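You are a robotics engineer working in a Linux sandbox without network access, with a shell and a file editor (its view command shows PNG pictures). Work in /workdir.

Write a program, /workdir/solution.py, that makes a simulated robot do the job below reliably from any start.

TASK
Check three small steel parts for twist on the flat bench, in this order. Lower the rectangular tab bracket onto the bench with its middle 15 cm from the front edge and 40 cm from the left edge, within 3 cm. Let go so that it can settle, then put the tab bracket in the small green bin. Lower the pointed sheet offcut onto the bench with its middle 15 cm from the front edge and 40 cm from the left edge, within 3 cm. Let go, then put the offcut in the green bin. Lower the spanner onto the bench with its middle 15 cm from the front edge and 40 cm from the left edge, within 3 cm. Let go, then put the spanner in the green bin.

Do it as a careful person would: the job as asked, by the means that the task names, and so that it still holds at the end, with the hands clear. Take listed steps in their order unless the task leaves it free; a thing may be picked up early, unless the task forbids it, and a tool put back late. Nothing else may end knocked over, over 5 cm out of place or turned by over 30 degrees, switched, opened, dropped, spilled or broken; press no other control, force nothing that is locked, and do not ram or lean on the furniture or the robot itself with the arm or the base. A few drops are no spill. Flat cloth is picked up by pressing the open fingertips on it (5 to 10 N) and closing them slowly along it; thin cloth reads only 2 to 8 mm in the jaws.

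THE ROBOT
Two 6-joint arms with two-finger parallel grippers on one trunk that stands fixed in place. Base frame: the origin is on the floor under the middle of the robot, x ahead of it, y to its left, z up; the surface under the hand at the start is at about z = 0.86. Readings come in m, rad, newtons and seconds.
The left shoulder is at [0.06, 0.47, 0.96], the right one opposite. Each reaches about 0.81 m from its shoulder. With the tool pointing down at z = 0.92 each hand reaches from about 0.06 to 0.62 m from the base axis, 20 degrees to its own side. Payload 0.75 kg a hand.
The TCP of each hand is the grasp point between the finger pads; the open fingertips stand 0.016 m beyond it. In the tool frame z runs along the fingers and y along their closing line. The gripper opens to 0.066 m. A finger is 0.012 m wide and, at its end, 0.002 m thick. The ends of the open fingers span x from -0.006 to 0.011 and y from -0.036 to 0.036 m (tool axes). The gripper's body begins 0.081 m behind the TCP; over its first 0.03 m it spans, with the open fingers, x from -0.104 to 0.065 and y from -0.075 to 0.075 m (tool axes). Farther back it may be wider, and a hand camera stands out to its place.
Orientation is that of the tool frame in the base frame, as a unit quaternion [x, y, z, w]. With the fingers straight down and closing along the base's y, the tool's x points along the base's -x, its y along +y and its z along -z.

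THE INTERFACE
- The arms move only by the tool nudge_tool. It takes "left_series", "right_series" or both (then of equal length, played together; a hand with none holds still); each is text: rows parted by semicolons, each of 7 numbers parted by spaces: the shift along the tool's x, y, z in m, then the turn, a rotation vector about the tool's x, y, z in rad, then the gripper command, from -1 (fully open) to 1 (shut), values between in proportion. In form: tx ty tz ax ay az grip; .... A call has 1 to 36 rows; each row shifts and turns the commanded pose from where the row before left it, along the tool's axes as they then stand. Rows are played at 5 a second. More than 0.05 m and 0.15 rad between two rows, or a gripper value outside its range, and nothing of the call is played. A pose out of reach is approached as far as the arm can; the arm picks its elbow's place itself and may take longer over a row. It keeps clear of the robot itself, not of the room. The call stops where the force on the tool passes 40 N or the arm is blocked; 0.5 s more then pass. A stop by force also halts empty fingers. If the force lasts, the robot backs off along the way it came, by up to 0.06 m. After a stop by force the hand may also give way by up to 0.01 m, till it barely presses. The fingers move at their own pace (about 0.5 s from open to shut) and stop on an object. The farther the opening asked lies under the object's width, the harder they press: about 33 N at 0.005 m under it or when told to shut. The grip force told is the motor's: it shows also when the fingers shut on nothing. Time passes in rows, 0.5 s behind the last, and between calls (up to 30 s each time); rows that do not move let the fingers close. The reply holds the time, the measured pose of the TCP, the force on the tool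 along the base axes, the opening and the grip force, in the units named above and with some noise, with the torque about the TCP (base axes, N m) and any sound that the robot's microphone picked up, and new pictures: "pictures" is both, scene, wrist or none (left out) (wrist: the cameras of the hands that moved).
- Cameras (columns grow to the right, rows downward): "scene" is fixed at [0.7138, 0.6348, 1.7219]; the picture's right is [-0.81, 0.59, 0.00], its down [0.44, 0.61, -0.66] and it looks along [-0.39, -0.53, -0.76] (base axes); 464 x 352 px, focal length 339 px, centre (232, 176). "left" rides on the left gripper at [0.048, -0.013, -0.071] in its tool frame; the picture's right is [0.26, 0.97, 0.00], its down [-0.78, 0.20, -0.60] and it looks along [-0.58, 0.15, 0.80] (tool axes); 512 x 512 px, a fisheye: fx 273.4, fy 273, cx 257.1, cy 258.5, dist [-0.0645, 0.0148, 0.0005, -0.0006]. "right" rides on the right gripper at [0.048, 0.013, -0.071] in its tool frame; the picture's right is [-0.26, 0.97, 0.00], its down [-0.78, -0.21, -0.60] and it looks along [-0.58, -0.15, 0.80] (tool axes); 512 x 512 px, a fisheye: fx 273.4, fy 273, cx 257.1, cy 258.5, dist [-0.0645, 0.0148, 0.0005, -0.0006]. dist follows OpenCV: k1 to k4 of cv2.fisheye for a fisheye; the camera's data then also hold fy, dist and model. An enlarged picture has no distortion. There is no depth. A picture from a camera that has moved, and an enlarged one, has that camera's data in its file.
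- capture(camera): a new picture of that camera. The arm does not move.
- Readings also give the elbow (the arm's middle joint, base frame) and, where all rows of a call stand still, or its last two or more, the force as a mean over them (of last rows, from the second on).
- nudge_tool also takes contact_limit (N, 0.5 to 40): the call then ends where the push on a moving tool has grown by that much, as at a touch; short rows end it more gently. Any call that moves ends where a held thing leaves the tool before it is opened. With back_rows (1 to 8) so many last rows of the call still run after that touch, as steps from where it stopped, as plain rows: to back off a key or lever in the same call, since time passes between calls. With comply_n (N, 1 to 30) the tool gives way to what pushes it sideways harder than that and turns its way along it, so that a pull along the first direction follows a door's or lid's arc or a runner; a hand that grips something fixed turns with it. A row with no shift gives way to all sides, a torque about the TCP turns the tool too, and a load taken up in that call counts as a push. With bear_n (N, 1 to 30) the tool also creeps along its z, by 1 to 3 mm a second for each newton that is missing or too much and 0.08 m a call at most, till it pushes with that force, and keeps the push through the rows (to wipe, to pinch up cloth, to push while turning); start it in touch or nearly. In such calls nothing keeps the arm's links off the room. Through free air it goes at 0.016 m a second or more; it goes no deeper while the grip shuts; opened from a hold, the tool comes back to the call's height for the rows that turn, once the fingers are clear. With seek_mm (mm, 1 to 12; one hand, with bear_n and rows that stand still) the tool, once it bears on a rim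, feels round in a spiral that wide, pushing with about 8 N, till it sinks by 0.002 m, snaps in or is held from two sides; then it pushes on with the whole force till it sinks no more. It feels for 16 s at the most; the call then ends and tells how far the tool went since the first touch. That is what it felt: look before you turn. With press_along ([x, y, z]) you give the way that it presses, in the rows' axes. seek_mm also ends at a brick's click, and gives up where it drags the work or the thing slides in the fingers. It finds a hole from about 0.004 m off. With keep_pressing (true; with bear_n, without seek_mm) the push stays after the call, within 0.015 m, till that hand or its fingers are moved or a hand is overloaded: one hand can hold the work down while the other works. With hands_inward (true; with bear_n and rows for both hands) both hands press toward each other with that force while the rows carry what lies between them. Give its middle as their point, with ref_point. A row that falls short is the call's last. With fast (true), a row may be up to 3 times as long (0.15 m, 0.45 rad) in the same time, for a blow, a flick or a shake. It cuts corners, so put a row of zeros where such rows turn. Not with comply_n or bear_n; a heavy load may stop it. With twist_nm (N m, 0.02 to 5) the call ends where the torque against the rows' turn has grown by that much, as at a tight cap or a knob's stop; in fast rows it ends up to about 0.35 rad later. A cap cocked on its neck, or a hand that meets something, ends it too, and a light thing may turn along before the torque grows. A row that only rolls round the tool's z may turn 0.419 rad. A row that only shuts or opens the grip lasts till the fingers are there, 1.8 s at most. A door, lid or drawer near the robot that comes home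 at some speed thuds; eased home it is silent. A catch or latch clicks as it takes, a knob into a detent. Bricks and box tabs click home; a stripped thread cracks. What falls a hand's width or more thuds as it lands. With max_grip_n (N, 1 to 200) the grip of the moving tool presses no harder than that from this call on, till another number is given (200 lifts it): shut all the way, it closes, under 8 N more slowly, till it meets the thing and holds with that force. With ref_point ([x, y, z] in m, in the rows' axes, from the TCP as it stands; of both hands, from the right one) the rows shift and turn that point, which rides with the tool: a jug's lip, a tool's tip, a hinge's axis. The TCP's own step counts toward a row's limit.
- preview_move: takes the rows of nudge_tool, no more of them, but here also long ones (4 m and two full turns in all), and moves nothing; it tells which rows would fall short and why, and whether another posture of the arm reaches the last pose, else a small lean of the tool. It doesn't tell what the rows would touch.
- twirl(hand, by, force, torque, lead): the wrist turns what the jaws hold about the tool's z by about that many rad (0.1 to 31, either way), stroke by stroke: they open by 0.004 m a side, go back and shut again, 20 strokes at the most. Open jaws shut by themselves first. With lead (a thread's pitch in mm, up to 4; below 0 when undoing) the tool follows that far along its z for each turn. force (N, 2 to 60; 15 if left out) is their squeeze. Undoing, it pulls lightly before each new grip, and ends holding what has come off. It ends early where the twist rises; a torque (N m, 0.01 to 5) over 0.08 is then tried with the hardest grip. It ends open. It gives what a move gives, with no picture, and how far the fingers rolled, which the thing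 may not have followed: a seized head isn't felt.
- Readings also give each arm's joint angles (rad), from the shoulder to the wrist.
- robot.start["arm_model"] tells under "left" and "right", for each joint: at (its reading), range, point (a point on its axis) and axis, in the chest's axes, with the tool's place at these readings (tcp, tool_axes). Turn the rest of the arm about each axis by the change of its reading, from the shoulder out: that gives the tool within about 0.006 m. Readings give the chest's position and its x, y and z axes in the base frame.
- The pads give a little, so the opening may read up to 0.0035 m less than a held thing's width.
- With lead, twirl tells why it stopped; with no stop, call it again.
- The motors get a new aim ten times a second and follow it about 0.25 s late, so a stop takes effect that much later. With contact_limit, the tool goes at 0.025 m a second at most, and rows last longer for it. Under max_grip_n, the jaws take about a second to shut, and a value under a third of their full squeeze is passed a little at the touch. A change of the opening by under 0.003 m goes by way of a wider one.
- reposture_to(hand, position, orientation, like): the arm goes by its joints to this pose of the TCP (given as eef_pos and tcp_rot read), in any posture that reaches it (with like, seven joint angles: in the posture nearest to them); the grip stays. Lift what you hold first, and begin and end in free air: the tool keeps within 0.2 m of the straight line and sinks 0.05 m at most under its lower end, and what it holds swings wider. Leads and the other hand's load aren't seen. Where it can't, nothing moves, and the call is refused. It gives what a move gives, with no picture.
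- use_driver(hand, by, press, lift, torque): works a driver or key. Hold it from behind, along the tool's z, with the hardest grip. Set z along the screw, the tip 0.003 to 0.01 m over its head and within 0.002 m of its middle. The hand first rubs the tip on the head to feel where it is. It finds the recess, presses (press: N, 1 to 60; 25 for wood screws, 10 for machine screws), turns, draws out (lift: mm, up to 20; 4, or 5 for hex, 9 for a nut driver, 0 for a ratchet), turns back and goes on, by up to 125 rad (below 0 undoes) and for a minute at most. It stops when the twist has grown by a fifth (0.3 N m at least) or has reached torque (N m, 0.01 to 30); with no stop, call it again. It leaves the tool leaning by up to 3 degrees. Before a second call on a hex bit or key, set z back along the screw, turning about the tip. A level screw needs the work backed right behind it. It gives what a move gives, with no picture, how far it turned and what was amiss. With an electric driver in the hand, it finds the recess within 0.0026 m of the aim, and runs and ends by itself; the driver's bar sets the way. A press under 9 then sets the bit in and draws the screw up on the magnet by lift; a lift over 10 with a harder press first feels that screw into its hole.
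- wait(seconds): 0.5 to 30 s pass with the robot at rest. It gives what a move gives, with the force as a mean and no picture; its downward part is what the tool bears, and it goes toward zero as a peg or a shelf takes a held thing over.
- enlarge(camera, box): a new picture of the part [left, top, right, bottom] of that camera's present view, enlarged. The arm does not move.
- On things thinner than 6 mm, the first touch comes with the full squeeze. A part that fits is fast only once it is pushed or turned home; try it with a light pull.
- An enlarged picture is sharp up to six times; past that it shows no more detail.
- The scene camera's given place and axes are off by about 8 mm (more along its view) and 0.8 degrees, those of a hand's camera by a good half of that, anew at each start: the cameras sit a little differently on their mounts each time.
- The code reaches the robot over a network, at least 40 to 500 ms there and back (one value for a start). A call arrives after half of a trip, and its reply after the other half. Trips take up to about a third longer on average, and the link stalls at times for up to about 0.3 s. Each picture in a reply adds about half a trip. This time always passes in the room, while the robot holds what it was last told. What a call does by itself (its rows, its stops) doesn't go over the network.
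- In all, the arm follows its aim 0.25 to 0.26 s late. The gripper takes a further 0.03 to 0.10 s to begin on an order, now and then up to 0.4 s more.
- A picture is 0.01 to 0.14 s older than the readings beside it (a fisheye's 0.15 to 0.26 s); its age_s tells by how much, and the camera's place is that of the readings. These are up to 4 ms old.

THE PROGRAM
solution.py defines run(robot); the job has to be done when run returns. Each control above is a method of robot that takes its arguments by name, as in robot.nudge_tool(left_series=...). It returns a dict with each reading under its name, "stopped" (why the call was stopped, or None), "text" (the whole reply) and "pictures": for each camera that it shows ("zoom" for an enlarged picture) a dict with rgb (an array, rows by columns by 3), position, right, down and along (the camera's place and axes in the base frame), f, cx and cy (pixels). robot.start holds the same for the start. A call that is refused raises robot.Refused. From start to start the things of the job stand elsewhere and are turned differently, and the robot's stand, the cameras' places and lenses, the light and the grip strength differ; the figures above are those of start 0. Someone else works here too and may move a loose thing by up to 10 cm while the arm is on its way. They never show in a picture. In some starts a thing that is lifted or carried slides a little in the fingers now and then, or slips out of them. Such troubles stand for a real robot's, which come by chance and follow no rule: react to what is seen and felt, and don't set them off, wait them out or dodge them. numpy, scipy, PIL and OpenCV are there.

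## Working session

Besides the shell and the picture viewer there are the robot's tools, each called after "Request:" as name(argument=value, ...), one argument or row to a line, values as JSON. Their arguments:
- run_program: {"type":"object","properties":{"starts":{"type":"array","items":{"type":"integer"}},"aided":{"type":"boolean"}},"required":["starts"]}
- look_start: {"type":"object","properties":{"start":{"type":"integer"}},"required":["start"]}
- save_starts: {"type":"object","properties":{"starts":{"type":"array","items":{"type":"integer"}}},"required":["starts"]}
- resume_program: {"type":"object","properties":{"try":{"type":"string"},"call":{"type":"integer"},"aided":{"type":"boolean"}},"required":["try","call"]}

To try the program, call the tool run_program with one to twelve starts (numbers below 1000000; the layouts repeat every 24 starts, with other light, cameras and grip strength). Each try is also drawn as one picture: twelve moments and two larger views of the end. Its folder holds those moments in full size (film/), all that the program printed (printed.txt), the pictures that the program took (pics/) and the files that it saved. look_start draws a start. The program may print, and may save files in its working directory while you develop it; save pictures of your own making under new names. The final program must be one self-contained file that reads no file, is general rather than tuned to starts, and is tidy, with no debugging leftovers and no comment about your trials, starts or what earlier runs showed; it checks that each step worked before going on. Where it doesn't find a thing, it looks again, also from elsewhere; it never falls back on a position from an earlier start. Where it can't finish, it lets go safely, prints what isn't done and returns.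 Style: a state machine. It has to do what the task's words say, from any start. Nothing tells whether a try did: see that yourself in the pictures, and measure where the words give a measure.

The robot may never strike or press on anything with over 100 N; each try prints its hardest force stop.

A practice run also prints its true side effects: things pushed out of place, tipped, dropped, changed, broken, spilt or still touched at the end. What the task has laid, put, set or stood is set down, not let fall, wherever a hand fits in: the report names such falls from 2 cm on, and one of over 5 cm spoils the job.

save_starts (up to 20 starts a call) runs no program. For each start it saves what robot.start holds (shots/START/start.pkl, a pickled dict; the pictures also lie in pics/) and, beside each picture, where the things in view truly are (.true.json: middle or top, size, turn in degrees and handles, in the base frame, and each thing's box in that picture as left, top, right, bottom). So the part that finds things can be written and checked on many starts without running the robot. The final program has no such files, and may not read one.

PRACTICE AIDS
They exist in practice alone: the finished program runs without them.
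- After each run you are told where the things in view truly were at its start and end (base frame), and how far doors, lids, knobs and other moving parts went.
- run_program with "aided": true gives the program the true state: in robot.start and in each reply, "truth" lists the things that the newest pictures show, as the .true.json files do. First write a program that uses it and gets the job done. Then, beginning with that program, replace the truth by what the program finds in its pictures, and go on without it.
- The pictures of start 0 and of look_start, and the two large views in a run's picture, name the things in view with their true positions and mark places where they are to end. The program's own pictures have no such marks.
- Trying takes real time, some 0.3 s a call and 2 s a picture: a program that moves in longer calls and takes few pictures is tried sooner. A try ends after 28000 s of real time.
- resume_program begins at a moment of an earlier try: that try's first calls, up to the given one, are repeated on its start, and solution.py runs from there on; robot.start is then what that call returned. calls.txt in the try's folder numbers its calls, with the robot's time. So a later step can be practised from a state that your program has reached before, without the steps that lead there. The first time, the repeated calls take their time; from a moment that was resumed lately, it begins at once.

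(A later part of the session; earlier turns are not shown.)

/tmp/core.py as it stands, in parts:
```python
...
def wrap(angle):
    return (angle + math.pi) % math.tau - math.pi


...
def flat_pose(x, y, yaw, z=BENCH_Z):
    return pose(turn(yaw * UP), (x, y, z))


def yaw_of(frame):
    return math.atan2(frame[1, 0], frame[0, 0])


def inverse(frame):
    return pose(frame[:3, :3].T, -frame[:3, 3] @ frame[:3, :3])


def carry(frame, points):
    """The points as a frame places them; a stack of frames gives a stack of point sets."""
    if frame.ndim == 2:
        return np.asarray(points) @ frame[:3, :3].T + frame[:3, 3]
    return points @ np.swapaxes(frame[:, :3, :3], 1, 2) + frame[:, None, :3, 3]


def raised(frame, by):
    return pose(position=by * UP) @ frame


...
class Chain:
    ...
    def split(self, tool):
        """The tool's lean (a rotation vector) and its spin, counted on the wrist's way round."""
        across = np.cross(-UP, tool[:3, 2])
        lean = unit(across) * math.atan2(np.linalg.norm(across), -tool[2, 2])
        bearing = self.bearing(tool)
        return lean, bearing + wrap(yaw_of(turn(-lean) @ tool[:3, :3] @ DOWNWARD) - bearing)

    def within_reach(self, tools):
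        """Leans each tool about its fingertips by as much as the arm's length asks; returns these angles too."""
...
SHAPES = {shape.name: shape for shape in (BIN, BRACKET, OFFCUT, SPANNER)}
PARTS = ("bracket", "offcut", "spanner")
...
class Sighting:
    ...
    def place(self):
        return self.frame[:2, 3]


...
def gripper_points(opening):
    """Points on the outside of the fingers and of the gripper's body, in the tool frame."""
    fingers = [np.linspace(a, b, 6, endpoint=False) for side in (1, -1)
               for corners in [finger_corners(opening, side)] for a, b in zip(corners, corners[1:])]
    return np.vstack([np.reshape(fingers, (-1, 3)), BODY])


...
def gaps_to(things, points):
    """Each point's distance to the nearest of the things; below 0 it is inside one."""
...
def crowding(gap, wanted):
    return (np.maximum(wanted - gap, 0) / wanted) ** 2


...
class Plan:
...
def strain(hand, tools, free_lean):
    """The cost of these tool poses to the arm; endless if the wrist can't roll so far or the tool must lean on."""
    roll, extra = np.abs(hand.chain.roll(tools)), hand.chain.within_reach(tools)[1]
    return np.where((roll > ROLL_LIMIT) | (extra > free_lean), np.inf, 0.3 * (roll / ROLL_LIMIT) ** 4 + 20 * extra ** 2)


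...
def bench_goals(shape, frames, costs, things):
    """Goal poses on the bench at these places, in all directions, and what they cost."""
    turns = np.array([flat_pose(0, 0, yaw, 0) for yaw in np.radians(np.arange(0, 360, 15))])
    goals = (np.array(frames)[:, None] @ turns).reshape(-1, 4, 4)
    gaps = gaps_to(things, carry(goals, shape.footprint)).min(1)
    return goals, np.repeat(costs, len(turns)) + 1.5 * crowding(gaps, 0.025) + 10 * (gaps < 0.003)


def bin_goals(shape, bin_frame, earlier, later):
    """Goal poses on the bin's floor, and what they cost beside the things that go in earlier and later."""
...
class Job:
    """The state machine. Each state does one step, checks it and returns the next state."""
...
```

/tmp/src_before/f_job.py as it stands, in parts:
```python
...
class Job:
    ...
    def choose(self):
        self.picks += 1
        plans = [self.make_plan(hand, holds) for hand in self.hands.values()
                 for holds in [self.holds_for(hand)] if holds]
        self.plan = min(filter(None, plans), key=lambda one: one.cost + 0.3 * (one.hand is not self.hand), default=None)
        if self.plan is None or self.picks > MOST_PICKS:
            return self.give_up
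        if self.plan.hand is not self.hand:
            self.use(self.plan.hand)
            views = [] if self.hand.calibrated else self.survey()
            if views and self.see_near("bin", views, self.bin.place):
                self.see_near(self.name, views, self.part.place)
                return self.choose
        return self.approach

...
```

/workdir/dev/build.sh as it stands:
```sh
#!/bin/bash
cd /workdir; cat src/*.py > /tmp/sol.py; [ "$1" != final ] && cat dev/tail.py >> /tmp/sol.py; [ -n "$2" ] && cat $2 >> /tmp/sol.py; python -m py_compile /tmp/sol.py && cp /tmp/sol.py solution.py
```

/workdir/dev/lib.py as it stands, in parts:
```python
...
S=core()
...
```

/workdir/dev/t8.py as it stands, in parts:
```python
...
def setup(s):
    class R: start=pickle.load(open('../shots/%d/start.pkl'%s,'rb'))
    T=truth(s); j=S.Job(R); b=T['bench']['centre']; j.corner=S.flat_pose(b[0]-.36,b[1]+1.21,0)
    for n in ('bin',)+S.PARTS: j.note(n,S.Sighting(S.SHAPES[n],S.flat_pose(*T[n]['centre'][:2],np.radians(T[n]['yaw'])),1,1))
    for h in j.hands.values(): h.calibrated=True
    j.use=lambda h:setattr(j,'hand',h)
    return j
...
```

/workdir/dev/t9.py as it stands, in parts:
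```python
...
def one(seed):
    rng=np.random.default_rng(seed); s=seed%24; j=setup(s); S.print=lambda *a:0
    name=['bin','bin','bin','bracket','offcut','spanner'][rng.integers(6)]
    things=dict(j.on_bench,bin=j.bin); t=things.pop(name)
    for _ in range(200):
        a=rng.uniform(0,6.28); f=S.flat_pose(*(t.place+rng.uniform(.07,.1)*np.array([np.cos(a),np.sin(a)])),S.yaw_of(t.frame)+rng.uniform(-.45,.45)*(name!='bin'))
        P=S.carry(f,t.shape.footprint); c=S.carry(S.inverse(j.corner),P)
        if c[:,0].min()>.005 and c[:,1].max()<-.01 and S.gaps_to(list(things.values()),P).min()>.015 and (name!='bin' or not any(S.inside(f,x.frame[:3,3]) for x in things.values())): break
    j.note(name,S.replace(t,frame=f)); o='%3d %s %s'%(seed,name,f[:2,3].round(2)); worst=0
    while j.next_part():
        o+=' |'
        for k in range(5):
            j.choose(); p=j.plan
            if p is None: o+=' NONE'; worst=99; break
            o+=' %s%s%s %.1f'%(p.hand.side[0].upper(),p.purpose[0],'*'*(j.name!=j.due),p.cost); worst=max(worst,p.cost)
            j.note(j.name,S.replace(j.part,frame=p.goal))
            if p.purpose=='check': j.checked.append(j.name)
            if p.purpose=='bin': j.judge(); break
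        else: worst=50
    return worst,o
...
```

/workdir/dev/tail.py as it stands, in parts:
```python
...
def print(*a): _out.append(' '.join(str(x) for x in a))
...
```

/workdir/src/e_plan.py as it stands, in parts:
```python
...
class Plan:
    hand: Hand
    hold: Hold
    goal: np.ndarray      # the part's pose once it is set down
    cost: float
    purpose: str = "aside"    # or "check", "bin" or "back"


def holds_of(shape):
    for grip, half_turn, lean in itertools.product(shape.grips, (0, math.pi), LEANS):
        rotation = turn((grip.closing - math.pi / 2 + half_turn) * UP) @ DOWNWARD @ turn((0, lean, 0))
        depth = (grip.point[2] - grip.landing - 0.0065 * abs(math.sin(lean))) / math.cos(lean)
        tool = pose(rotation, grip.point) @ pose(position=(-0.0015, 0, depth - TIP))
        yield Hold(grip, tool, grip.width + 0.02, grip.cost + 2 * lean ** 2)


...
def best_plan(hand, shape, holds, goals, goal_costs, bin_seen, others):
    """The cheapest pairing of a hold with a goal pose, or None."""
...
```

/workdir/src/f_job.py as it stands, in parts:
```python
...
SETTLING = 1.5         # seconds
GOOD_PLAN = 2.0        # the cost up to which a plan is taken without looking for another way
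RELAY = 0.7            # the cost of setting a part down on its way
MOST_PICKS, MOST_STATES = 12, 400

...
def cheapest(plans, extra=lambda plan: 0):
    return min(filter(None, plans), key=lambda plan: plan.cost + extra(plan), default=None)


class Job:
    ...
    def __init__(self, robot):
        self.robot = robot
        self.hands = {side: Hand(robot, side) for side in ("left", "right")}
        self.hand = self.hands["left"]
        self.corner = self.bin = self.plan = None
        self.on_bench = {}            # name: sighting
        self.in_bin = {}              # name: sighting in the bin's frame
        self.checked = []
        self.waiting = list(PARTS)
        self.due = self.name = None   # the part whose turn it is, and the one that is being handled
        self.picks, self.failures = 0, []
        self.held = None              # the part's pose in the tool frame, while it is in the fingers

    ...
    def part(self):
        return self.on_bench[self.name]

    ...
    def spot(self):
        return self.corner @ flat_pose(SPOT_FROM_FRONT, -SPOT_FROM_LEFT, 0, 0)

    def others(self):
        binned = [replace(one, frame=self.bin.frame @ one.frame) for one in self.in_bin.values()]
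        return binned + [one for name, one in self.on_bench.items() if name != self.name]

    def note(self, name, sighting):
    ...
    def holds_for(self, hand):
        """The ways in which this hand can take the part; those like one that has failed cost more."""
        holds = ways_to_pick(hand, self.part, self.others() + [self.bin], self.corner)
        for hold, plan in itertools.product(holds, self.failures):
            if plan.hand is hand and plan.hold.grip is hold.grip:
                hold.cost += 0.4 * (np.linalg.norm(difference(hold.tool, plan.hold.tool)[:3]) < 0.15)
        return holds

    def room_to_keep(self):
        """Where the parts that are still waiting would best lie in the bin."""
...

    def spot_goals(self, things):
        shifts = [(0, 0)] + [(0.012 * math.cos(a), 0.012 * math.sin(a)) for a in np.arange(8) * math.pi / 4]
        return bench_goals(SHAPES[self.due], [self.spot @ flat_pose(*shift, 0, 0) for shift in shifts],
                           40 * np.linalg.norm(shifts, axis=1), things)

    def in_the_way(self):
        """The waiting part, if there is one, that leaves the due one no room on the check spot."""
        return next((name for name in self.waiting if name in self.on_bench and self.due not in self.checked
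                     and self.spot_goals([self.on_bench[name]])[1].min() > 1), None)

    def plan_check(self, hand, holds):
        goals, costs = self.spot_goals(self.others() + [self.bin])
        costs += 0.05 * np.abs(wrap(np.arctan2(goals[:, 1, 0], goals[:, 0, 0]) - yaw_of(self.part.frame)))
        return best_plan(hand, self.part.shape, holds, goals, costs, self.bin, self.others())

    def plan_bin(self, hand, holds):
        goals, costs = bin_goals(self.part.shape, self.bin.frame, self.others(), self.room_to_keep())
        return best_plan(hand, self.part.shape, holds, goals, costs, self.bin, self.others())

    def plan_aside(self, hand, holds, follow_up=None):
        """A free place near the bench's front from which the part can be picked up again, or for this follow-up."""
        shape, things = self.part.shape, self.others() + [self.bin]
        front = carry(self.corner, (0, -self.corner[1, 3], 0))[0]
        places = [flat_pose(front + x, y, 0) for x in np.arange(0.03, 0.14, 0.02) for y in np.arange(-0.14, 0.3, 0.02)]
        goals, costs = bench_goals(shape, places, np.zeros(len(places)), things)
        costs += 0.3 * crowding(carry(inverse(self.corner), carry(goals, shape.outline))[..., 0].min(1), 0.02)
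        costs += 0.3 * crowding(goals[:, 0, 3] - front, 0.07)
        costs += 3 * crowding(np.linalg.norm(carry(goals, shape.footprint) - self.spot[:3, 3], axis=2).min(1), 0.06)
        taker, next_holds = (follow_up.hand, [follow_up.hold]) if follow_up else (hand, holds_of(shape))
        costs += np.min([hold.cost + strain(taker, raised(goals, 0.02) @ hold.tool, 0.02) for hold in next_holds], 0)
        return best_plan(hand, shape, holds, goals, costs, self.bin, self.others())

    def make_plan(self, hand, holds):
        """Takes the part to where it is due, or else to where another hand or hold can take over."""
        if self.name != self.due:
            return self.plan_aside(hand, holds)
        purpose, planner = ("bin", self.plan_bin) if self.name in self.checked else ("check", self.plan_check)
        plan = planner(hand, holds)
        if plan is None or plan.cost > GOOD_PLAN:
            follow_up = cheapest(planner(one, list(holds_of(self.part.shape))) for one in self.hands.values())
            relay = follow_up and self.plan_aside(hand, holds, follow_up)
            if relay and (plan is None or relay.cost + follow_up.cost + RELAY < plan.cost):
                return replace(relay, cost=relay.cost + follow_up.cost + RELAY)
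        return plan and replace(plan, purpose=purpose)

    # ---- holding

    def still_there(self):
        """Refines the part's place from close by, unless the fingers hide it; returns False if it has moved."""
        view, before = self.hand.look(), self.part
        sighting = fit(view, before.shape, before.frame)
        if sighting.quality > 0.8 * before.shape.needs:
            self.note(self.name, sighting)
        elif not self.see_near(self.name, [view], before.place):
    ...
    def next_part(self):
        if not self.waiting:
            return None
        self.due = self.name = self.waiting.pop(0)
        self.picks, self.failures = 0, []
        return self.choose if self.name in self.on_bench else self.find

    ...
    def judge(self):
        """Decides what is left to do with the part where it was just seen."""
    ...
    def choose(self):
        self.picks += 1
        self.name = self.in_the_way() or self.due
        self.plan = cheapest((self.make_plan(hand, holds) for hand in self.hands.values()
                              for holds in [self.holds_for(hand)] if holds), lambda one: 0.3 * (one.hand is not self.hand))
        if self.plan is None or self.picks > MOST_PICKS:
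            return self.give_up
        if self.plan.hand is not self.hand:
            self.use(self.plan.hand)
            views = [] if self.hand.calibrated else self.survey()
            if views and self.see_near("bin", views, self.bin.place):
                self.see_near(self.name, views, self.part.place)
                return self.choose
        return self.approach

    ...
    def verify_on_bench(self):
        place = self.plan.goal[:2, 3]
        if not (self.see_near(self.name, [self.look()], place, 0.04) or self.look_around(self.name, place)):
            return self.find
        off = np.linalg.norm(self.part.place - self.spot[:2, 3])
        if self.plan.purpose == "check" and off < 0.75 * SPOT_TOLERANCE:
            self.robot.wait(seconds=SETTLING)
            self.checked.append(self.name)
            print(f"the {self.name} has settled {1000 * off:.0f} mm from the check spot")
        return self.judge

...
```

```bash
cd /workdir && python - <<'E'
p='src/f_job.py'; s=open(p).read()
def rep(a,b):
    global s
    assert s.count(a)==1,(s.count(a),a); s=s.replace(a,b)
rep('''            if relay and (plan is None or relay.cost + follow_up.cost + RELAY < plan.cost):
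                return replace(relay, cost=relay.cost + follow_up.cost + RELAY)
''','''            if relay:
                relay.cost += follow_up.cost + 0.2 + self.relays
                return cheapest((relay, plan and replace(plan, purpose=purpose)))
''')
rep('''RELAY = 0.7            # the cost of setting a part down on its way
''','')
rep('''        self.picks, self.failures = 0, []
        self.held''','''        self.picks, self.relays, self.failures = 0, 0, []
        self.held''')
rep('''        self.picks, self.failures = 0, []
''','''        self.picks, self.relays, self.failures = 0, 0, []
''')
rep('''        off = np.linalg.norm(self.part.place - self.spot[:2, 3])
''','''        self.relays += self.plan.purpose == "aside" and self.name == self.due
        off = np.linalg.norm(self.part.place - self.spot[:2, 3])
''')
a=s.index('    def make_plan('); b=s.index('    # ---- holding')
s=s[:a]+'''    def make_plan(self, hand, holds):
        """Takes the part to where it is due, or else to where another hand or hold can take over."""
        if self.name != self.due:
            return self.plan_aside(hand, holds)
        planner = self.plan_bin if self.name in self.checked else self.plan_check
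        plan, relay = planner(hand, holds), None
        if plan is None or plan.cost > GOOD_PLAN:
            follow_up = cheapest(planner(one, list(holds_of(self.part.shape))) for one in self.hands.values())
            relay = follow_up and self.plan_aside(hand, holds, follow_up)
            if relay:
                relay.cost += follow_up.cost + 0.2 + self.relays
        return cheapest((plan, relay))

'''+s[b:]
rep('''        return best_plan(hand, self.part.shape, holds, goals, costs, self.bin, self.others())

    def plan_bin''','''        return self.plan_to("check", hand, holds, goals, costs)

    def plan_bin''')
rep('''        return best_plan(hand, self.part.shape, holds, goals, costs, self.bin, self.others())
''','''        return self.plan_to("bin", hand, holds, goals, costs)
''')
rep('''        return best_plan(hand, shape, holds, goals, costs, self.bin, self.others())
''','''        return self.plan_to("aside", hand, holds, goals, costs)
''')
rep('''    def plan_check(''','''    def plan_to(self, purpose, hand, holds, goals, costs):
        plan = best_plan(hand, self.part.shape, holds, goals, costs, self.bin, self.others())
        return plan and replace(plan, purpose=purpose)

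    def plan_check(''')
rep('''        self.plan = cheapest((self.make_plan(hand, holds) for hand in self.hands.values()
                              for holds in [self.holds_for(hand)] if holds), lambda one: 0.3 * (one.hand is not self.hand))
''','''        plans = [self.make_plan(hand, holds) for hand in self.hands.values()
                 for holds in [self.holds_for(hand)] if holds]
        self.plan = cheapest(plans, lambda plan: 0.3 * (plan.hand is not self.hand))
''')
open(p,'w').write(s)
p='src/e_plan.py'; s=open(p).read()
rep('''    purpose: str = "aside"    # or "check", "bin" or "back"
''','''    purpose: str = ""     # "check", "bin", "aside" or "back"
''')
open(p,'w').write(s)
for p in ('dev/t8.py','dev/t9.py'):
    s=open(p).read()
    rep('''            if p.purpose=='check':''','''            j.relays+=p.purpose=='aside' and j.name==j.due
            if p.purpose=='check':''')
    open(p,'w').write(s)
E
cd dev; timeout 550 python t8.py 0 4 9 17 23 1; python - <<'E'
import sys; sys.argv=['x','0','1']
exec(open('t9.py').read().split("if __name__=='__main__':\n    with")[0])
for s in (44,83,48,113,92,56): print(one(s))
E
```

```text
 0 L0.699 | Lc g0 l0 0.0 La g0 l0 0.5 Rb g0 l7 0.3 | Lc g0 l0 0.0 La g0 l0 0.4 Rb g0 l7 0.1 | Lc g0 l0 0.0 La g0 l0 1.4 Rb g0 l0 0.8 t7
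 4 L0.655 | Lc g0 l0 0.0 Lb g1 l26 1.5 | Lc g0 l0 0.0 Lb g0 l22 1.5 | Lc g0 l0 0.0 Lb g0 l18 2.1 t2
 9 L0.642 | Lc g0 l0 0.0 Lb g1 l18 0.9 | Lc g0 l0 0.0 Lb g1 l18 1.5 | Lc g0 l0 0.0 La g0 l0 1.1 Rb g0 l0 0.8 t3
17 L0.690 | Lc g0 l0 0.0 La g0 l0 0.4 Rb g0 l0 0.2 | Lc g0 l0 0.0 La g0 l0 0.4 Rb g0 l0 0.2 | Lc g0 l0 0.0 La g0 l0 1.1 Rb g0 l7 0.8 t7
23 L0.695 | Lc g0 l0 0.0 La g0 l0 0.4 Rb g0 l0 0.2 | Lc g0 l0 0.0 Lb g0 l26 1.9 | Lc g0 l0 0.0 La g0 l0 1.0 Rb g0 l0 0.8 t5
 1 L0.647 | Lc g0 l0 0.0 Lb g0 l26 1.3 | Lc g0 l0 0.0 Lb g0 l13 0.8 | Lc g0 l0 1.0 Lb g0 l18 1.5 t1
(np.float64(1.5150649140767634), ' 44 offcut [0.46 0.2 ] | La* 0.2 Lc 0.0 Lb 1.3 | Lc 0.0 Lb 1.1 | Lc 0.1 Lb 1.5')
(np.float64(0.6368135944989824), ' 83 offcut [0.38 0.23] | La* 0.0 Lc 0.0 Lb 0.4 | Lc 0.0 Lb 0.1 | Lc 0.0 Lb 0.6')
(np.float64(1.2967211293747927), ' 48 bin [ 0.51 -0.07] | Lc 0.0 La 1.2 Rb 0.7 | Lc 0.0 La 1.0 Rb 1.3 | Lc 0.0 La 1.3 Rb 1.1')
(np.float64(2.334027494515806), '113 bin [ 0.53 -0.01] | Lc 0.0 Lb 2.0 | Lc 0.0 La 1.4 Rb 1.0 | Lc 0.0 La 2.3 Rb 1.9')
(np.float64(1.8641803884997854), ' 92 bin [ 0.51 -0.04] | Lc 0.1 La 0.8 Rb 0.4 | Lc 0.0 Lb 1.9 | Lc 0.1 La 1.3 Rb 1.1')
(np.float64(2.054088093171107), ' 56 bin [ 0.51 -0.02] | Lc 0.0 La 0.9 Rb 0.6 | Lc 0.0 Lb 1.1 | Lc 0.0 Lb 2.1')
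```

```bash
cd /workdir/dev && timeout 570 python t9.py 120 300
```

```text
220 offcut [0.45 0.13] | Lc 0.3 Lb 1.5 | Lc 0.0 Lb 1.6 | Lc 0.0 Lb 2.5
160 bin [ 0.5  -0.04] | Lc 0.0 La 0.9 Rb 0.5 | Lc 0.0 Lb 1.8 | Lc 0.0 Lb 2.2
292 spanner [0.44 0.3 ] | La* 0.0 Lc 0.0 Lb 1.5 | Lc 0.0 Lb 1.5 | Lc 0.0 Lb 2.2
244 spanner [0.39 0.41] | Lc 0.0 Lb 1.5 | Lc 0.0 Lb 1.5 | Lc 0.0 Lb 2.1
124 spanner [0.49 0.29] | Lc 0.0 Lb 1.5 | Lc 0.0 Lb 1.5 | Lc 0.0 Lb 2.1
123 bin [ 0.51 -0.03] | Lc 0.0 La 1.2 Rb 0.6 | Lc 0.0 Lb 1.8 | Lc 0.0 La 2.1 Rb 1.3
219 bin [ 0.47 -0.12] | Lc 0.0 La 0.4 Rb 0.2 | Lc 0.0 La 0.6 Rb 0.1 | Lc 0.0 La 2.1 Rb 1.4
268 offcut [0.42 0.08] | Lc 0.0 Lb 1.5 | Lc 0.0 Lb 1.5 | Lc 0.0 Lb 2.1
210 bin [ 0.4  -0.13] | Lc 0.0 La 0.5 Rb 0.2 | Lc 0.0 Lb 2.0 | Lc 0.0 La 0.6 Rb 0.4
261 bin [ 0.35 -0.13] | Lc 0.0 Lb 1.7 | Lc 0.0 Lb 2.0 | Lc 0.1 La 1.1 Rb 0.8
287 spanner [0.49 0.36] | Lc 0.0 La 0.4 Rb 0.2 | Lc 0.0 Lb 1.9 | Lc 0.0 La 1.0 Rb 0.8
263 spanner [0.56 0.48] | Lc 0.0 La 0.4 Rb 0.2 | Lc 0.0 Lb 1.9 | Lc 0.0 La 1.0 Rb 0.8
215 spanner [0.61 0.46] | Lc 0.0 La 0.4 Rb 0.2 | Lc 0.0 Lb 1.9 | Lc 0.0 La 1.0 Rb 0.8
167 offcut [0.3  0.14] | Lc 0.0 La 0.4 Rb 0.2 | Lc 0.0 Lb 1.9 | Lc 0.0 La 1.0 Rb 0.8
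143 spanner [0.59 0.42] | Lc 0.0 La 0.4 Rb 0.2 | Lc 0.0 Lb 1.9 | Lc 0.0 La 1.0 Rb 0.8
239 offcut [0.34 0.17] | Lc 0.0 La 0.4 Rb 0.2 | Lc 0.0 Lb 1.9 | Lc 0.0 La 1.0 Rb 0.8
180 [1.2033 1.505  1.8139]
```

```bash
cd /workdir && sed -i 's/^GOOD_PLAN = 2.0 /GOOD_PLAN = 1.8 /' src/f_job.py && cd dev && timeout 550 python t8.py > /tmp/t8_after.txt; diff <(sed 's/ t[0-9]*$//' /tmp/t8_before.txt) <(sed 's/ t[0-9]*$//' /tmp/t8_after.txt); python - <<'E'
from lib import *
src=open('t8.py').read(); exec(src[:src.index('def one')])
j=setup(4); S.print=lambda *a:0
while j.next_part():
    for k in range(4):
        j.choose(); p=j.plan
        if j.name=='spanner' and j.name in j.checked:
            h=j.hands['left']; holds=j.holds_for(h)
            d=j.plan_bin(h,holds); print('direct',d.cost,d.hold.cost)
            for o in j.hands.values():
                f=j.plan_bin(o,list(S.holds_of(S.SPANNER))); r=j.plan_aside(h,holds,f); print(o.side,f.cost,f.hold.cost,f.hold.grip.point,r.cost,r.hold.cost,r.goal[:2,3])
            g,c=S.bin_goals(S.SPANNER,j.bin.frame,j.others(),[]); i=np.argmin([np.abs(x-d.goal).max() for x in g]); print('goal cost',c[i], 'strain',S.strain(h,(d.goal@d.hold.tool)[None],.17), np.degrees(h.chain.within_reach((d.goal@d.hold.tool)[None])[1]))
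            down=h.chain.within_reach((d.goal@d.hold.tool)[None])[0]; gp=S.gripper_points(d.hold.grip.width+S.RELEASE_GAP)
            print('wall',S.gaps_to([j.bin],S.carry(down,gp)).min(),'others',S.gaps_to(j.others(),S.carry(down,gp)).min())
        j.note(j.name,S.replace(j.part,frame=p.goal))
        if p.purpose=='check': j.checked.append(j.name)
        if p.purpose=='bin': j.judge(); break
E
```

```text
1c1
<  0 L0.699 | Lc g0 l0 0.0 Lr g0 l0 2.0 Rb g0 l0 0.3 | Lc g0 l0 0.0 Lr g0 l0 2.1 Rb g0 l0 0.5 | Lc g0 l0 0.0 Lr g0 l0 2.1 Rb g0 l7 0.9
---
>  0 L0.699 | Lc g0 l0 0.0 La g0 l0 0.5 Rb g0 l7 0.3 | Lc g0 l0 0.0 La g0 l0 0.4 Rb g0 l7 0.1 | Lc g0 l0 0.0 La g0 l0 1.4 Rb g0 l0 0.8
5c5
<  4 L0.655 | Lc g0 l0 0.0 Lb g1 l26 1.5 | Lc g0 l0 0.0 Lb g0 l22 1.5 | Lc g0 l0 0.0 Lr g0 l0 2.5 Rb g0 l18 1.3
---
>  4 L0.655 | Lc g0 l0 0.0 Lb g1 l26 1.5 | Lc g0 l0 0.0 Lb g0 l22 1.5 | Lc g0 l0 0.0 Lb g0 l18 2.1
10c10
<  9 L0.642 | Lc g0 l0 0.0 Lb g1 l18 0.9 | Lc g0 l0 0.0 Lb g1 l18 1.5 | Lc g0 l0 0.0 Lr g0 l0 2.1 Rb g0 l0 0.8
---
>  9 L0.642 | Lc g0 l0 0.0 Lb g1 l18 0.9 | Lc g0 l0 0.0 Lb g1 l18 1.5 | Lc g0 l0 0.0 La g0 l0 1.1 Rb g0 l0 0.8
18c18
< 17 L0.690 | Lc g0 l0 0.0 Lr g0 l0 2.0 Rb g0 l0 0.2 | Lc g0 l0 0.0 Lr g0 l0 2.0 Rb g0 l0 0.2 | Lc g0 l0 0.0 Lr g0 l0 2.0 Rb g0 l7 0.8
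---
> 17 L0.690 | Lc g0 l0 0.0 La g0 l0 0.4 Rb g0 l0 0.2 | Lc g0 l0 0.0 La g0 l0 0.4 Rb g0 l0 0.2 | Lc g0 l0 0.0 La g0 l0 1.1 Rb g0 l7 0.8
24c24
< 23 L0.695 | Lc g0 l0 0.0 Lr g0 l0 2.0 Rb g0 l0 0.2 | Lc g0 l0 0.0 Lr g0 l0 2.0 Rb g0 l7 0.2 | Lc g0 l0 0.0 Lr g0 l0 2.0 Rb g0 l0 0.8
---
> 23 L0.695 | Lc g0 l0 0.0 La g0 l0 0.4 Rb g0 l0 0.2 | Lc g0 l0 0.0 La g0 l0 0.3 Rb g0 l7 0.1 | Lc g0 l0 0.0 La g0 l0 1.0 Rb g0 l0 0.8
direct 2.0633202089216303 0.3510804127671424
left 1.9096318841762754 0.19739208802178715 (0.004, 0, 0.003) 0.2865299955623477 0.004813672870257809 [0.4 0.1]
right 0.8894105620466971 0.0 (0.004, 0, 0.003) 1.7599162763111607 0.1098577242176414 [0.32 0.02]
goal cost 0.11435258052591069 strain [0.2278] [6.1142]
wall -0.0033020252640871273 others -0.0033849935468012156
```

```bash
cd /workdir && python - <<'E'
p='src/f_job.py'; s=open(p).read()
a=s.index('    def spot_goals('); b=s.index('    # ---- holding')
s=s[:a]+'''    def spot_goals(self, things):
        shifts = [(0, 0)] + [(0.012 * math.cos(a), 0.012 * math.sin(a)) for a in np.arange(8) * math.pi / 4]
        goals, costs = bench_goals(SHAPES[self.due], [self.spot @ flat_pose(*shift, 0, 0) for shift in shifts],
                                   40 * np.linalg.norm(shifts, axis=1), things)
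        turns = wrap(np.arctan2(goals[:, 1, 0], goals[:, 0, 0]) - yaw_of(self.on_bench[self.due].frame))
        return goals, costs + 0.05 * np.abs(turns)

    def in_the_way(self):
        """The waiting part, if there is one, that leaves the due one no room on the check spot."""
        return next((name for name in self.waiting if name in self.on_bench and self.due not in self.checked
                     and self.spot_goals([self.on_bench[name]])[1].min() > 1), None)

    def plan_to(self, hand, holds, purpose, goals, costs):
        plan = best_plan(hand, self.part.shape, holds, goals, costs, self.bin, self.others())
        return plan and replace(plan, purpose=purpose)

    def plan_aside(self, hand, holds, follow_ups=()):
        """A free place near the bench's front where the part can be taken up again, for one of these plans if given."""
        shape, things = self.part.shape, self.others() + [self.bin]
        front = carry(self.corner, (0, -self.corner[1, 3], 0))[0]
        places = [flat_pose(front + x, y, 0) for x in np.arange(0.03, 0.14, 0.02) for y in np.arange(-0.14, 0.3, 0.02)]
        goals, costs = bench_goals(shape, places, np.zeros(len(places)), things)
        costs += 0.3 * crowding(carry(inverse(self.corner), carry(goals, shape.outline))[..., 0].min(1), 0.02)
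        costs += 0.3 * crowding(goals[:, 0, 3] - front, 0.07)
        costs += 3 * crowding(np.linalg.norm(carry(goals, shape.footprint) - self.spot[:3, 3], axis=2).min(1), 0.06)
        costs += np.min([plan.cost + strain(plan.hand, raised(goals, 0.02) @ plan.hold.tool, 0.02) for plan
                         in follow_ups or [Plan(hand, hold, None, hold.cost) for hold in holds_of(shape)]], 0)
        return self.plan_to(hand, holds, "aside", goals, costs)

    def make_plan(self, hand, holds):
        """Takes the part to where it is due, or else to where another hand or hold can take over."""
        shape = self.part.shape
        if self.name != self.due:
            return self.plan_aside(hand, holds)
        if self.name in self.checked:
            errand = "bin", *bin_goals(shape, self.bin.frame, self.others(), self.room_to_keep())
        else:
            errand = "check", *self.spot_goals(self.others() + [self.bin])
        plan = self.plan_to(hand, holds, *errand)
        if plan and plan.cost < GOOD_PLAN:
            return plan
        follow_ups = [self.plan_to(taker, [hold], *errand) for taker in self.hands.values() for hold in holds_of(shape)]
        relay = self.plan_aside(hand, holds, list(filter(None, follow_ups))) if any(follow_ups) else None
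        return cheapest((plan, relay and replace(relay, cost=relay.cost + 0.2 + self.relays)))

'''+s[b:]
open(p,'w').write(s)
E
cd dev;  timeout 550 python t8.py > /tmp/t8_after.txt; diff <(sed 's/ t[0-9]*$//' /tmp/t8_before.txt) <(sed 's/ t[0-9]*$//' /tmp/t8_after.txt); grep -o ' t[0-9]*$' /tmp/t8_after.txt | tr '\n' ' '; awk 'length>120' ../src/*.py
```

```text
1c1
<  0 L0.699 | Lc g0 l0 0.0 Lr g0 l0 2.0 Rb g0 l0 0.3 | Lc g0 l0 0.0 Lr g0 l0 2.1 Rb g0 l0 0.5 | Lc g0 l0 0.0 Lr g0 l0 2.1 Rb g0 l7 0.9
---
>  0 L0.699 | Lc g0 l0 0.0 La g0 l0 0.5 Rb g0 l7 0.3 | Lc g0 l0 0.0 La g0 l0 0.3 Rb g0 l0 0.1 | Lc g0 l0 0.0 La g0 l0 1.1 Rb g0 l7 0.8
5c5
<  4 L0.655 | Lc g0 l0 0.0 Lb g1 l26 1.5 | Lc g0 l0 0.0 Lb g0 l22 1.5 | Lc g0 l0 0.0 Lr g0 l0 2.5 Rb g0 l18 1.3
---
>  4 L0.655 | Lc g0 l0 0.0 Lb g1 l26 1.5 | Lc g0 l0 0.0 Lb g0 l22 1.5 | Lc g0 l0 0.0 La g0 l0 1.6 Rb g0 l13 1.1
10c10
<  9 L0.642 | Lc g0 l0 0.0 Lb g1 l18 0.9 | Lc g0 l0 0.0 Lb g1 l18 1.5 | Lc g0 l0 0.0 Lr g0 l0 2.1 Rb g0 l0 0.8
---
>  9 L0.642 | Lc g0 l0 0.0 Lb g1 l18 0.9 | Lc g0 l0 0.0 Lb g1 l18 1.5 | Lc g0 l0 0.0 La g0 l0 1.0 Rb g0 l7 0.8
18c18
< 17 L0.690 | Lc g0 l0 0.0 Lr g0 l0 2.0 Rb g0 l0 0.2 | Lc g0 l0 0.0 Lr g0 l0 2.0 Rb g0 l0 0.2 | Lc g0 l0 0.0 Lr g0 l0 2.0 Rb g0 l7 0.8
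---
> 17 L0.690 | Lc g0 l0 0.0 La g0 l0 0.4 Rb g0 l0 0.2 | Lc g0 l0 0.0 La g0 l0 0.4 Rb g0 l0 0.2 | Lc g0 l0 0.0 La g0 l0 1.0 Rb g0 l7 0.8
24c24
< 23 L0.695 | Lc g0 l0 0.0 Lr g0 l0 2.0 Rb g0 l0 0.2 | Lc g0 l0 0.0 Lr g0 l0 2.0 Rb g0 l7 0.2 | Lc g0 l0 0.0 Lr g0 l0 2.0 Rb g0 l0 0.8
---
> 23 L0.695 | Lc g0 l0 0.0 La g0 l0 0.4 Rb g0 l0 0.2 | Lc g0 l0 0.0 La g0 l0 0.3 Rb g0 l0 0.1 | Lc g0 l0 0.0 La g0 l0 1.0 Rb g0 l0 0.8
 t20  t2  t1  t1  t3  t1  t1  t1  t1  t4  t2  t1  t1  t1  t1  t1  t1  t13  t1  t1  t1  t1  t1  t18 
```

```bash
cd /workdir/dev && timeout 570 python t9.py 0 140
```

```text
113 bin [ 0.53 -0.01] | Lc 0.0 La 1.2 Rb 1.0 | Lc 0.0 Lb 1.5 | Lc 0.0 La 2.1 Rb 1.8
123 bin [ 0.51 -0.03] | Lc 0.0 La 1.0 Rb 0.6 | Lc 0.0 Lb 1.8 | Lc 0.0 La 2.0 Rb 1.7
125 bin [ 0.45 -0.06] | Lc 0.1 Lb 1.5 | Lc 0.0 Lb 1.5 | Lc 0.1 Lb 1.8
 76 bracket [0.43 0.24] | Lc 0.0 Lb 1.5 | Lc 0.0 Lb 1.6 | Lc 0.0 La 1.7 Rb 1.5
 28 bracket [0.42 0.27] | Lc 0.0 Lb 1.5 | Lc 0.0 Lb 1.6 | Lc 0.0 La 1.7 Rb 1.5
  4 offcut [0.4  0.23] | Lc 0.6 Lb 1.5 | Lc 0.0 Lb 1.6 | Lc 0.0 La 1.7 Rb 1.5
 18 spanner [0.47 0.3 ] | Lc 0.3 Lb 1.1 | Lc 0.1 Lb 1.2 | Lc 0.0 Lb 1.7
138 bracket [0.33 0.24] | Lc 0.0 Lb 1.1 | Lc 0.0 Lb 1.2 | Lc 0.0 Lb 1.7
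 90 bracket [0.28 0.24] | Lc 0.0 Lb 1.2 | Lc 0.0 Lb 1.2 | Lc 0.0 Lb 1.7
 66 spanner [0.46 0.31] | Lc 0.0 Lb 1.2 | Lc 0.0 Lb 1.2 | Lc 0.0 Lb 1.7
101 bin [ 0.43 -0.09] | Lc 0.1 Lb 1.3 | Lc 0.0 Lb 1.7 | Lc 0.1 La 0.4 Rb 0.1
 77 bin [ 0.4  -0.09] | Lc 0.1 Lb 1.6 | Lc 0.0 Lb 1.2 | Lc 0.1 Lb 1.7
 20 spanner [0.33 0.46] | Lc 0.1 Lb 1.3 | Lc 0.0 Lb 1.0 | Lc 0.1 Lb 1.6
 56 bin [ 0.51 -0.02] | Lc 0.0 Lb 1.1 | Lc 0.0 Lb 1.3 | Lc 0.0 La 1.6 Rb 1.4
 65 bin [ 0.4  -0.08] | Lc 0.0 Lb 1.5 | Lc 0.0 Lb 1.1 | Lc 0.0 Lb 1.6
 62 bin [ 0.46 -0.07] | Lc 0.0 La 0.6 Rb 0.3 | Lc 0.0 Lb 1.6 | Lc 0.0 La 1.1 Rb 0.9
140 [1.0511 1.45   1.5909]
```

```bash
cd /workdir && cat > dev/block.py <<'E'

_start,_judge=Job.start,Job.judge
def _st(job):
    r=_start(job); job._pre=True
    job.waiting=[('offcut','spanner')[int(job.bin.place[0]*1e3)%2]]; return r
def _jd(job):
    if job._pre and job.checked:
        job._pre=False; job.checked=[]; job.waiting=list(PARTS); print('BLOCKER LAID'); return job.next_part
    return _judge(job)
Job.start,Job.judge=_st,_jd
E
dev/build.sh dev dev/block.py && echo ok
```

```text
ok
```

Request:
run_program(
  starts=[4,23,9,1],
  aided=true,
)

```text
start 4: the program ran to its end; ended at 535 s after 281 calls; force stops 0; side effects: none; picture: runs/017_start4/film.png
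truly, at the start (base frame, m): steel tab bracket middle [0.343, 0.25, 0.871], turned -90.0 degrees; steel work bench middle [0.65, -0.6, 0.43], turned -90.0 degrees; small green bin middle [0.391, -0.095, 0.89], turned 71.0 degrees; steel offcut middle [0.355, 0.148, 0.866], turned -90.0 degrees; spanner middle [0.467, 0.387, 0.864], turned -90.0 degrees
truly, at the end (base frame, m): steel tab bracket middle [0.401, -0.088, 0.876], turned 158.0 degrees; steel work bench middle [0.65, -0.6, 0.43], turned -90.0 degrees; small green bin middle [0.39, -0.096, 0.89], turned 71.0 degrees; steel offcut middle [0.409, -0.104, 0.873], turned -101.0 degrees; spanner middle [0.392, -0.096, 0.872], turned -139.0 degrees
truly, parts that move: part sensor plunger slides from 0 (shut) to 6 (open) mm: -0 at the start, -0 to -0 on the way, -0 at the end
BLOCKER LAID {'grasp': 9, 'look_around': 3}

start 23: the program ran to its end; ended at 573 s after 306 calls; force stops 0; side effects: none; picture: runs/017_start23/film.png
truly, at the start (base frame, m): steel tab bracket middle [0.258, 0.394, 0.871], turned -90.0 degrees; steel work bench middle [0.6, -0.6, 0.43], turned -90.0 degrees; small green bin middle [0.404, -0.134, 0.89], turned 110.0 degrees; steel offcut middle [0.276, 0.22, 0.866], turned -90.0 degrees; spanner middle [0.51, 0.428, 0.864], turned -90.0 degrees; steel cross member middle [0.7, 0.486, 0.879], turned -2.0 degrees
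truly, at the end (base frame, m): steel tab bracket middle [0.421, -0.139, 0.876], turned -71.0 degrees; steel work bench middle [0.6, -0.6, 0.43], turned -90.0 degrees; small green bin middle [0.404, -0.134, 0.89], turned 110.0 degrees; steel offcut middle [0.415, -0.124, 0.874], turned 8.0 degrees; spanner middle [0.404, -0.133, 0.872], turned -100.0 degrees; part sensor plunger middle [0.578, -0.55, 0.905], slid to -0.0 (shut 0.0, open 0.006)
truly, parts that move: part sensor plunger slides from 0 (shut) to 6 (open) mm: -0 at the start, -0 to -0 on the way, -0 at the end; red jig clamp arm turns from -3 (shut) to 91 (open) degrees: 88 at the start, 88 to 88 on the way, 88 at the end
BLOCKER LAID {'grasp': 10, 'look_around': 2}

start 9: the program ran to its end; ended at 681 s after 311 calls; force stops 0; side effects: spanner was dropped, not set down; spanner was let fall 6 cm into its place; picture: runs/017_start9/film.png
truly, at the start (base frame, m): steel tab bracket middle [0.295, 0.3, 0.871], turned -90.0 degrees; steel work bench middle [0.6, -0.6, 0.43], turned -90.0 degrees; small green bin middle [0.361, -0.097, 0.89], turned 23.0 degrees; steel offcut middle [0.41, 0.071, 0.866], turned -90.0 degrees; spanner middle [0.295, 0.468, 0.864], turned -90.0 degrees
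truly, at the end (base frame, m): steel tab bracket middle [0.343, -0.101, 0.876], turned -67.0 degrees; steel work bench middle [0.6, -0.6, 0.43], turned -90.0 degrees; small green bin middle [0.361, -0.097, 0.89], turned 23.0 degrees; steel offcut middle [0.356, -0.108, 0.873], turned -155.0 degrees; spanner middle [0.358, -0.092, 0.877], turned 174.0 degrees; part sensor plunger middle [0.578, -0.55, 0.905], slid to -0.0 (shut 0.0, open 0.006)
truly, parts that move: part sensor plunger slides from 0 (shut) to 6 (open) mm: -0 at the start, -0 to -0 on the way, -0 at the end; red jig clamp arm turns from -3 (shut) to 91 (open) degrees: 88 at the start, 88 to 88 on the way, 88 at the end
ER LAID; a move was cut short: stopped in row 10 (right hand): the he; the spanner slipped out of the fingers; a move was cut short: stopped in row 20 (right hand): the he; the spanner slipped out of the fingers; the spanner could not be taken where it is due; not done: the spanner is not in the bin {'grasp': 10, 'lost': 2, 'recover': 2, 'find': 4, 'look_around': 5}

start 1: the program ran to its end; ended at 474 s after 237 calls; force stops 0; side effects: none; picture: runs/017_start1/film.png
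truly, at the start (base frame, m): steel tab bracket middle [0.337, 0.334, 0.871], turned -90.0 degrees; steel work bench middle [0.65, -0.6, 0.43], turned -90.0 degrees; small green bin middle [0.417, -0.07, 0.89], turned -86.0 degrees; steel offcut middle [0.348, 0.11, 0.866], turned -90.0 degrees; spanner middle [0.303, 0.484, 0.864], turned -90.0 degrees; steel cross member middle [0.698, 0.51, 0.879], turned -2.0 degrees
truly, at the end (base frame, m): steel tab bracket middle [0.43, -0.089, 0.876], turned -172.0 degrees; steel work bench middle [0.65, -0.6, 0.43], turned -90.0 degrees; small green bin middle [0.418, -0.069, 0.89], turned -86.0 degrees; steel offcut middle [0.436, -0.065, 0.873], turned -89.0 degrees; spanner middle [0.417, -0.068, 0.873], turned -55.0 degrees
truly, parts that move: part sensor plunger slides from 0 (shut) to 6 (open) mm: -0 at the start, -0 to -0 on the way, -0 at the end
BLOCKER LAID {'grasp': 8, 'look_around': 1}
```

```bash
cd /workdir && grep -n "spanner r" runs/017_start9/trace.txt | head -3; awk '/spanner r/{f=1} f' runs/017_start9/trace.txt | cut -c1-200 | head -90; grep -B3 -A12 "plan left aside" runs/017_start9/trace.txt | tail -5 | cut -c1-200
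```

```text
204:[260] choose spanner r
206:[260] approach spanner r
208:[261] grasp spanner r
[260] choose spanner r
    plan right bin cost 0.98 grip (0.004, 0, 0.003) lean 7 open 0.036 goal [ 0.367 -0.097] 172 cpu 1.4
[260] approach spanner r
    search spanner 1 [0.3178 0.0589] -119 q0.64 s1.00 0
[261] grasp spanner r
    fit spanner q0.81 s1.00 [ 0.   0.  -0.1  0.6  0.7  0. ]
    lower None 3 calls [-0.5 -0.1 -0.3  0.3 -1.6 -5.2] F [1.9, 4.4, 5.8]
    fit spanner q0.86 s1.00 [ 0.  -0.  -0.  -0.  -0.6  0. ]
    touch True 3 calls [ 0.4 -0.2  0.1  0.6  0.4 -2.7] tip 3.2 F [-3.0, -5.3, 5.7]
    fit spanner q0.83 s1.00 [ 0.  -0.  -0.   0.1  0.1  0. ]
[271] lift spanner r
a move was cut short: stopped in row 10 (right hand): the held thing left the tool; the commanded pose is now the measured one
[272] recover spanner r
    in hand q0.27 s0.83 0.0 23.2 [ 0.  0.  0. -0.  0. -0.] h 76
[272] lost spanner r
the spanner slipped out of the fingers
[275] find spanner r
[275] look_around spanner r
    search spanner 1 None
    search spanner 2 [0.3203 0.0535] -121 q0.68 s1.00 0
[277] choose spanner r
    plan right bin cost 0.98 grip (0.004, 0, 0.003) lean 7 open 0.036 goal [ 0.367 -0.097] 172 cpu 1.6
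[277] approach spanner r
    search spanner 1 [0.3205 0.0546] -121 q0.65 s1.00 0
[278] grasp spanner r
    fit spanner q0.80 s1.00 [ 0.  -0.  -0.1  0.7  0.3  0. ]
    lower None 2 calls [-0.5  0.3  0.  -1.4  0.  -2.8] F [10.2, 21.3, 1.5]
    fit spanner q0.86 s1.00 [ 0.  -0.  -0.  -0.1  0.   0. ]
    touch True 3 calls [ 0.5 -0.2 -0.3  0.5 -0.1 -5.8] tip 3.3 F [8.7, 18.5, 9.1]
    fit spanner q0.86 s1.00 [ 0.  -0.   0.   0.3 -0.   0. ]
[287] lift spanner r
    in hand q0.84 s1.00 0.0128 30.1 [-0.   0.1 -0.1  0.6  0.5  0.8] h 93
[289] carry_over spanner r
a move was cut short: stopped in row 20 (right hand): the held thing left the tool; the commanded pose is now the measured one
[290] recover spanner r
    in hand q0.27 s0.83 0.0 23.1 [-0.   0.1 -0.1  0.6  0.5  0.8] h 93
[290] lost spanner r
the spanner slipped out of the fingers
[291] find spanner r
[291] look_around spanner r
    search spanner 1 None
    search spanner 2 None
    search spanner 3 None
[294] look_everywhere spanner r
    search spanner 6 [ 0.5541 -0.0578] -90 q0.59 s0.67 0
[300] choose spanner r
    plan right aside cost 3.24 grip (0.019, 0, 0.003) lean 26 open 0.036 goal [0.35 0.04] -165 cpu 1.0
[300] approach spanner r
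    search spanner 1 None
[301] look_around spanner r
    search spanner 1 None
    search spanner 2 None
    search spanner 3 None
[304] find spanner r
[304] look_everywhere spanner r
    search spanner 6 [ 0.5542 -0.0541] -91 q0.60 s0.67 0
[310] choose spanner r
[310] give_up spanner r
the spanner could not be taken where it is due
not done: the spanner is not in the bin
    fit spanner q0.83 s1.00 [-0.  -0.  -0.1  0.2 -0.3  0. ]
[235] lift spanner l
    in hand q0.89 s1.00 0.0124 30.0 [ 0.  -3.   0.  -1.8  1.3  0.3] h 85
[237] carry_over spanner l
    in hand q0.85 s0.83 0.0124 30.0 [ 0.  -3.4  0.2 -1.6  1.5  0.5] h 94
```

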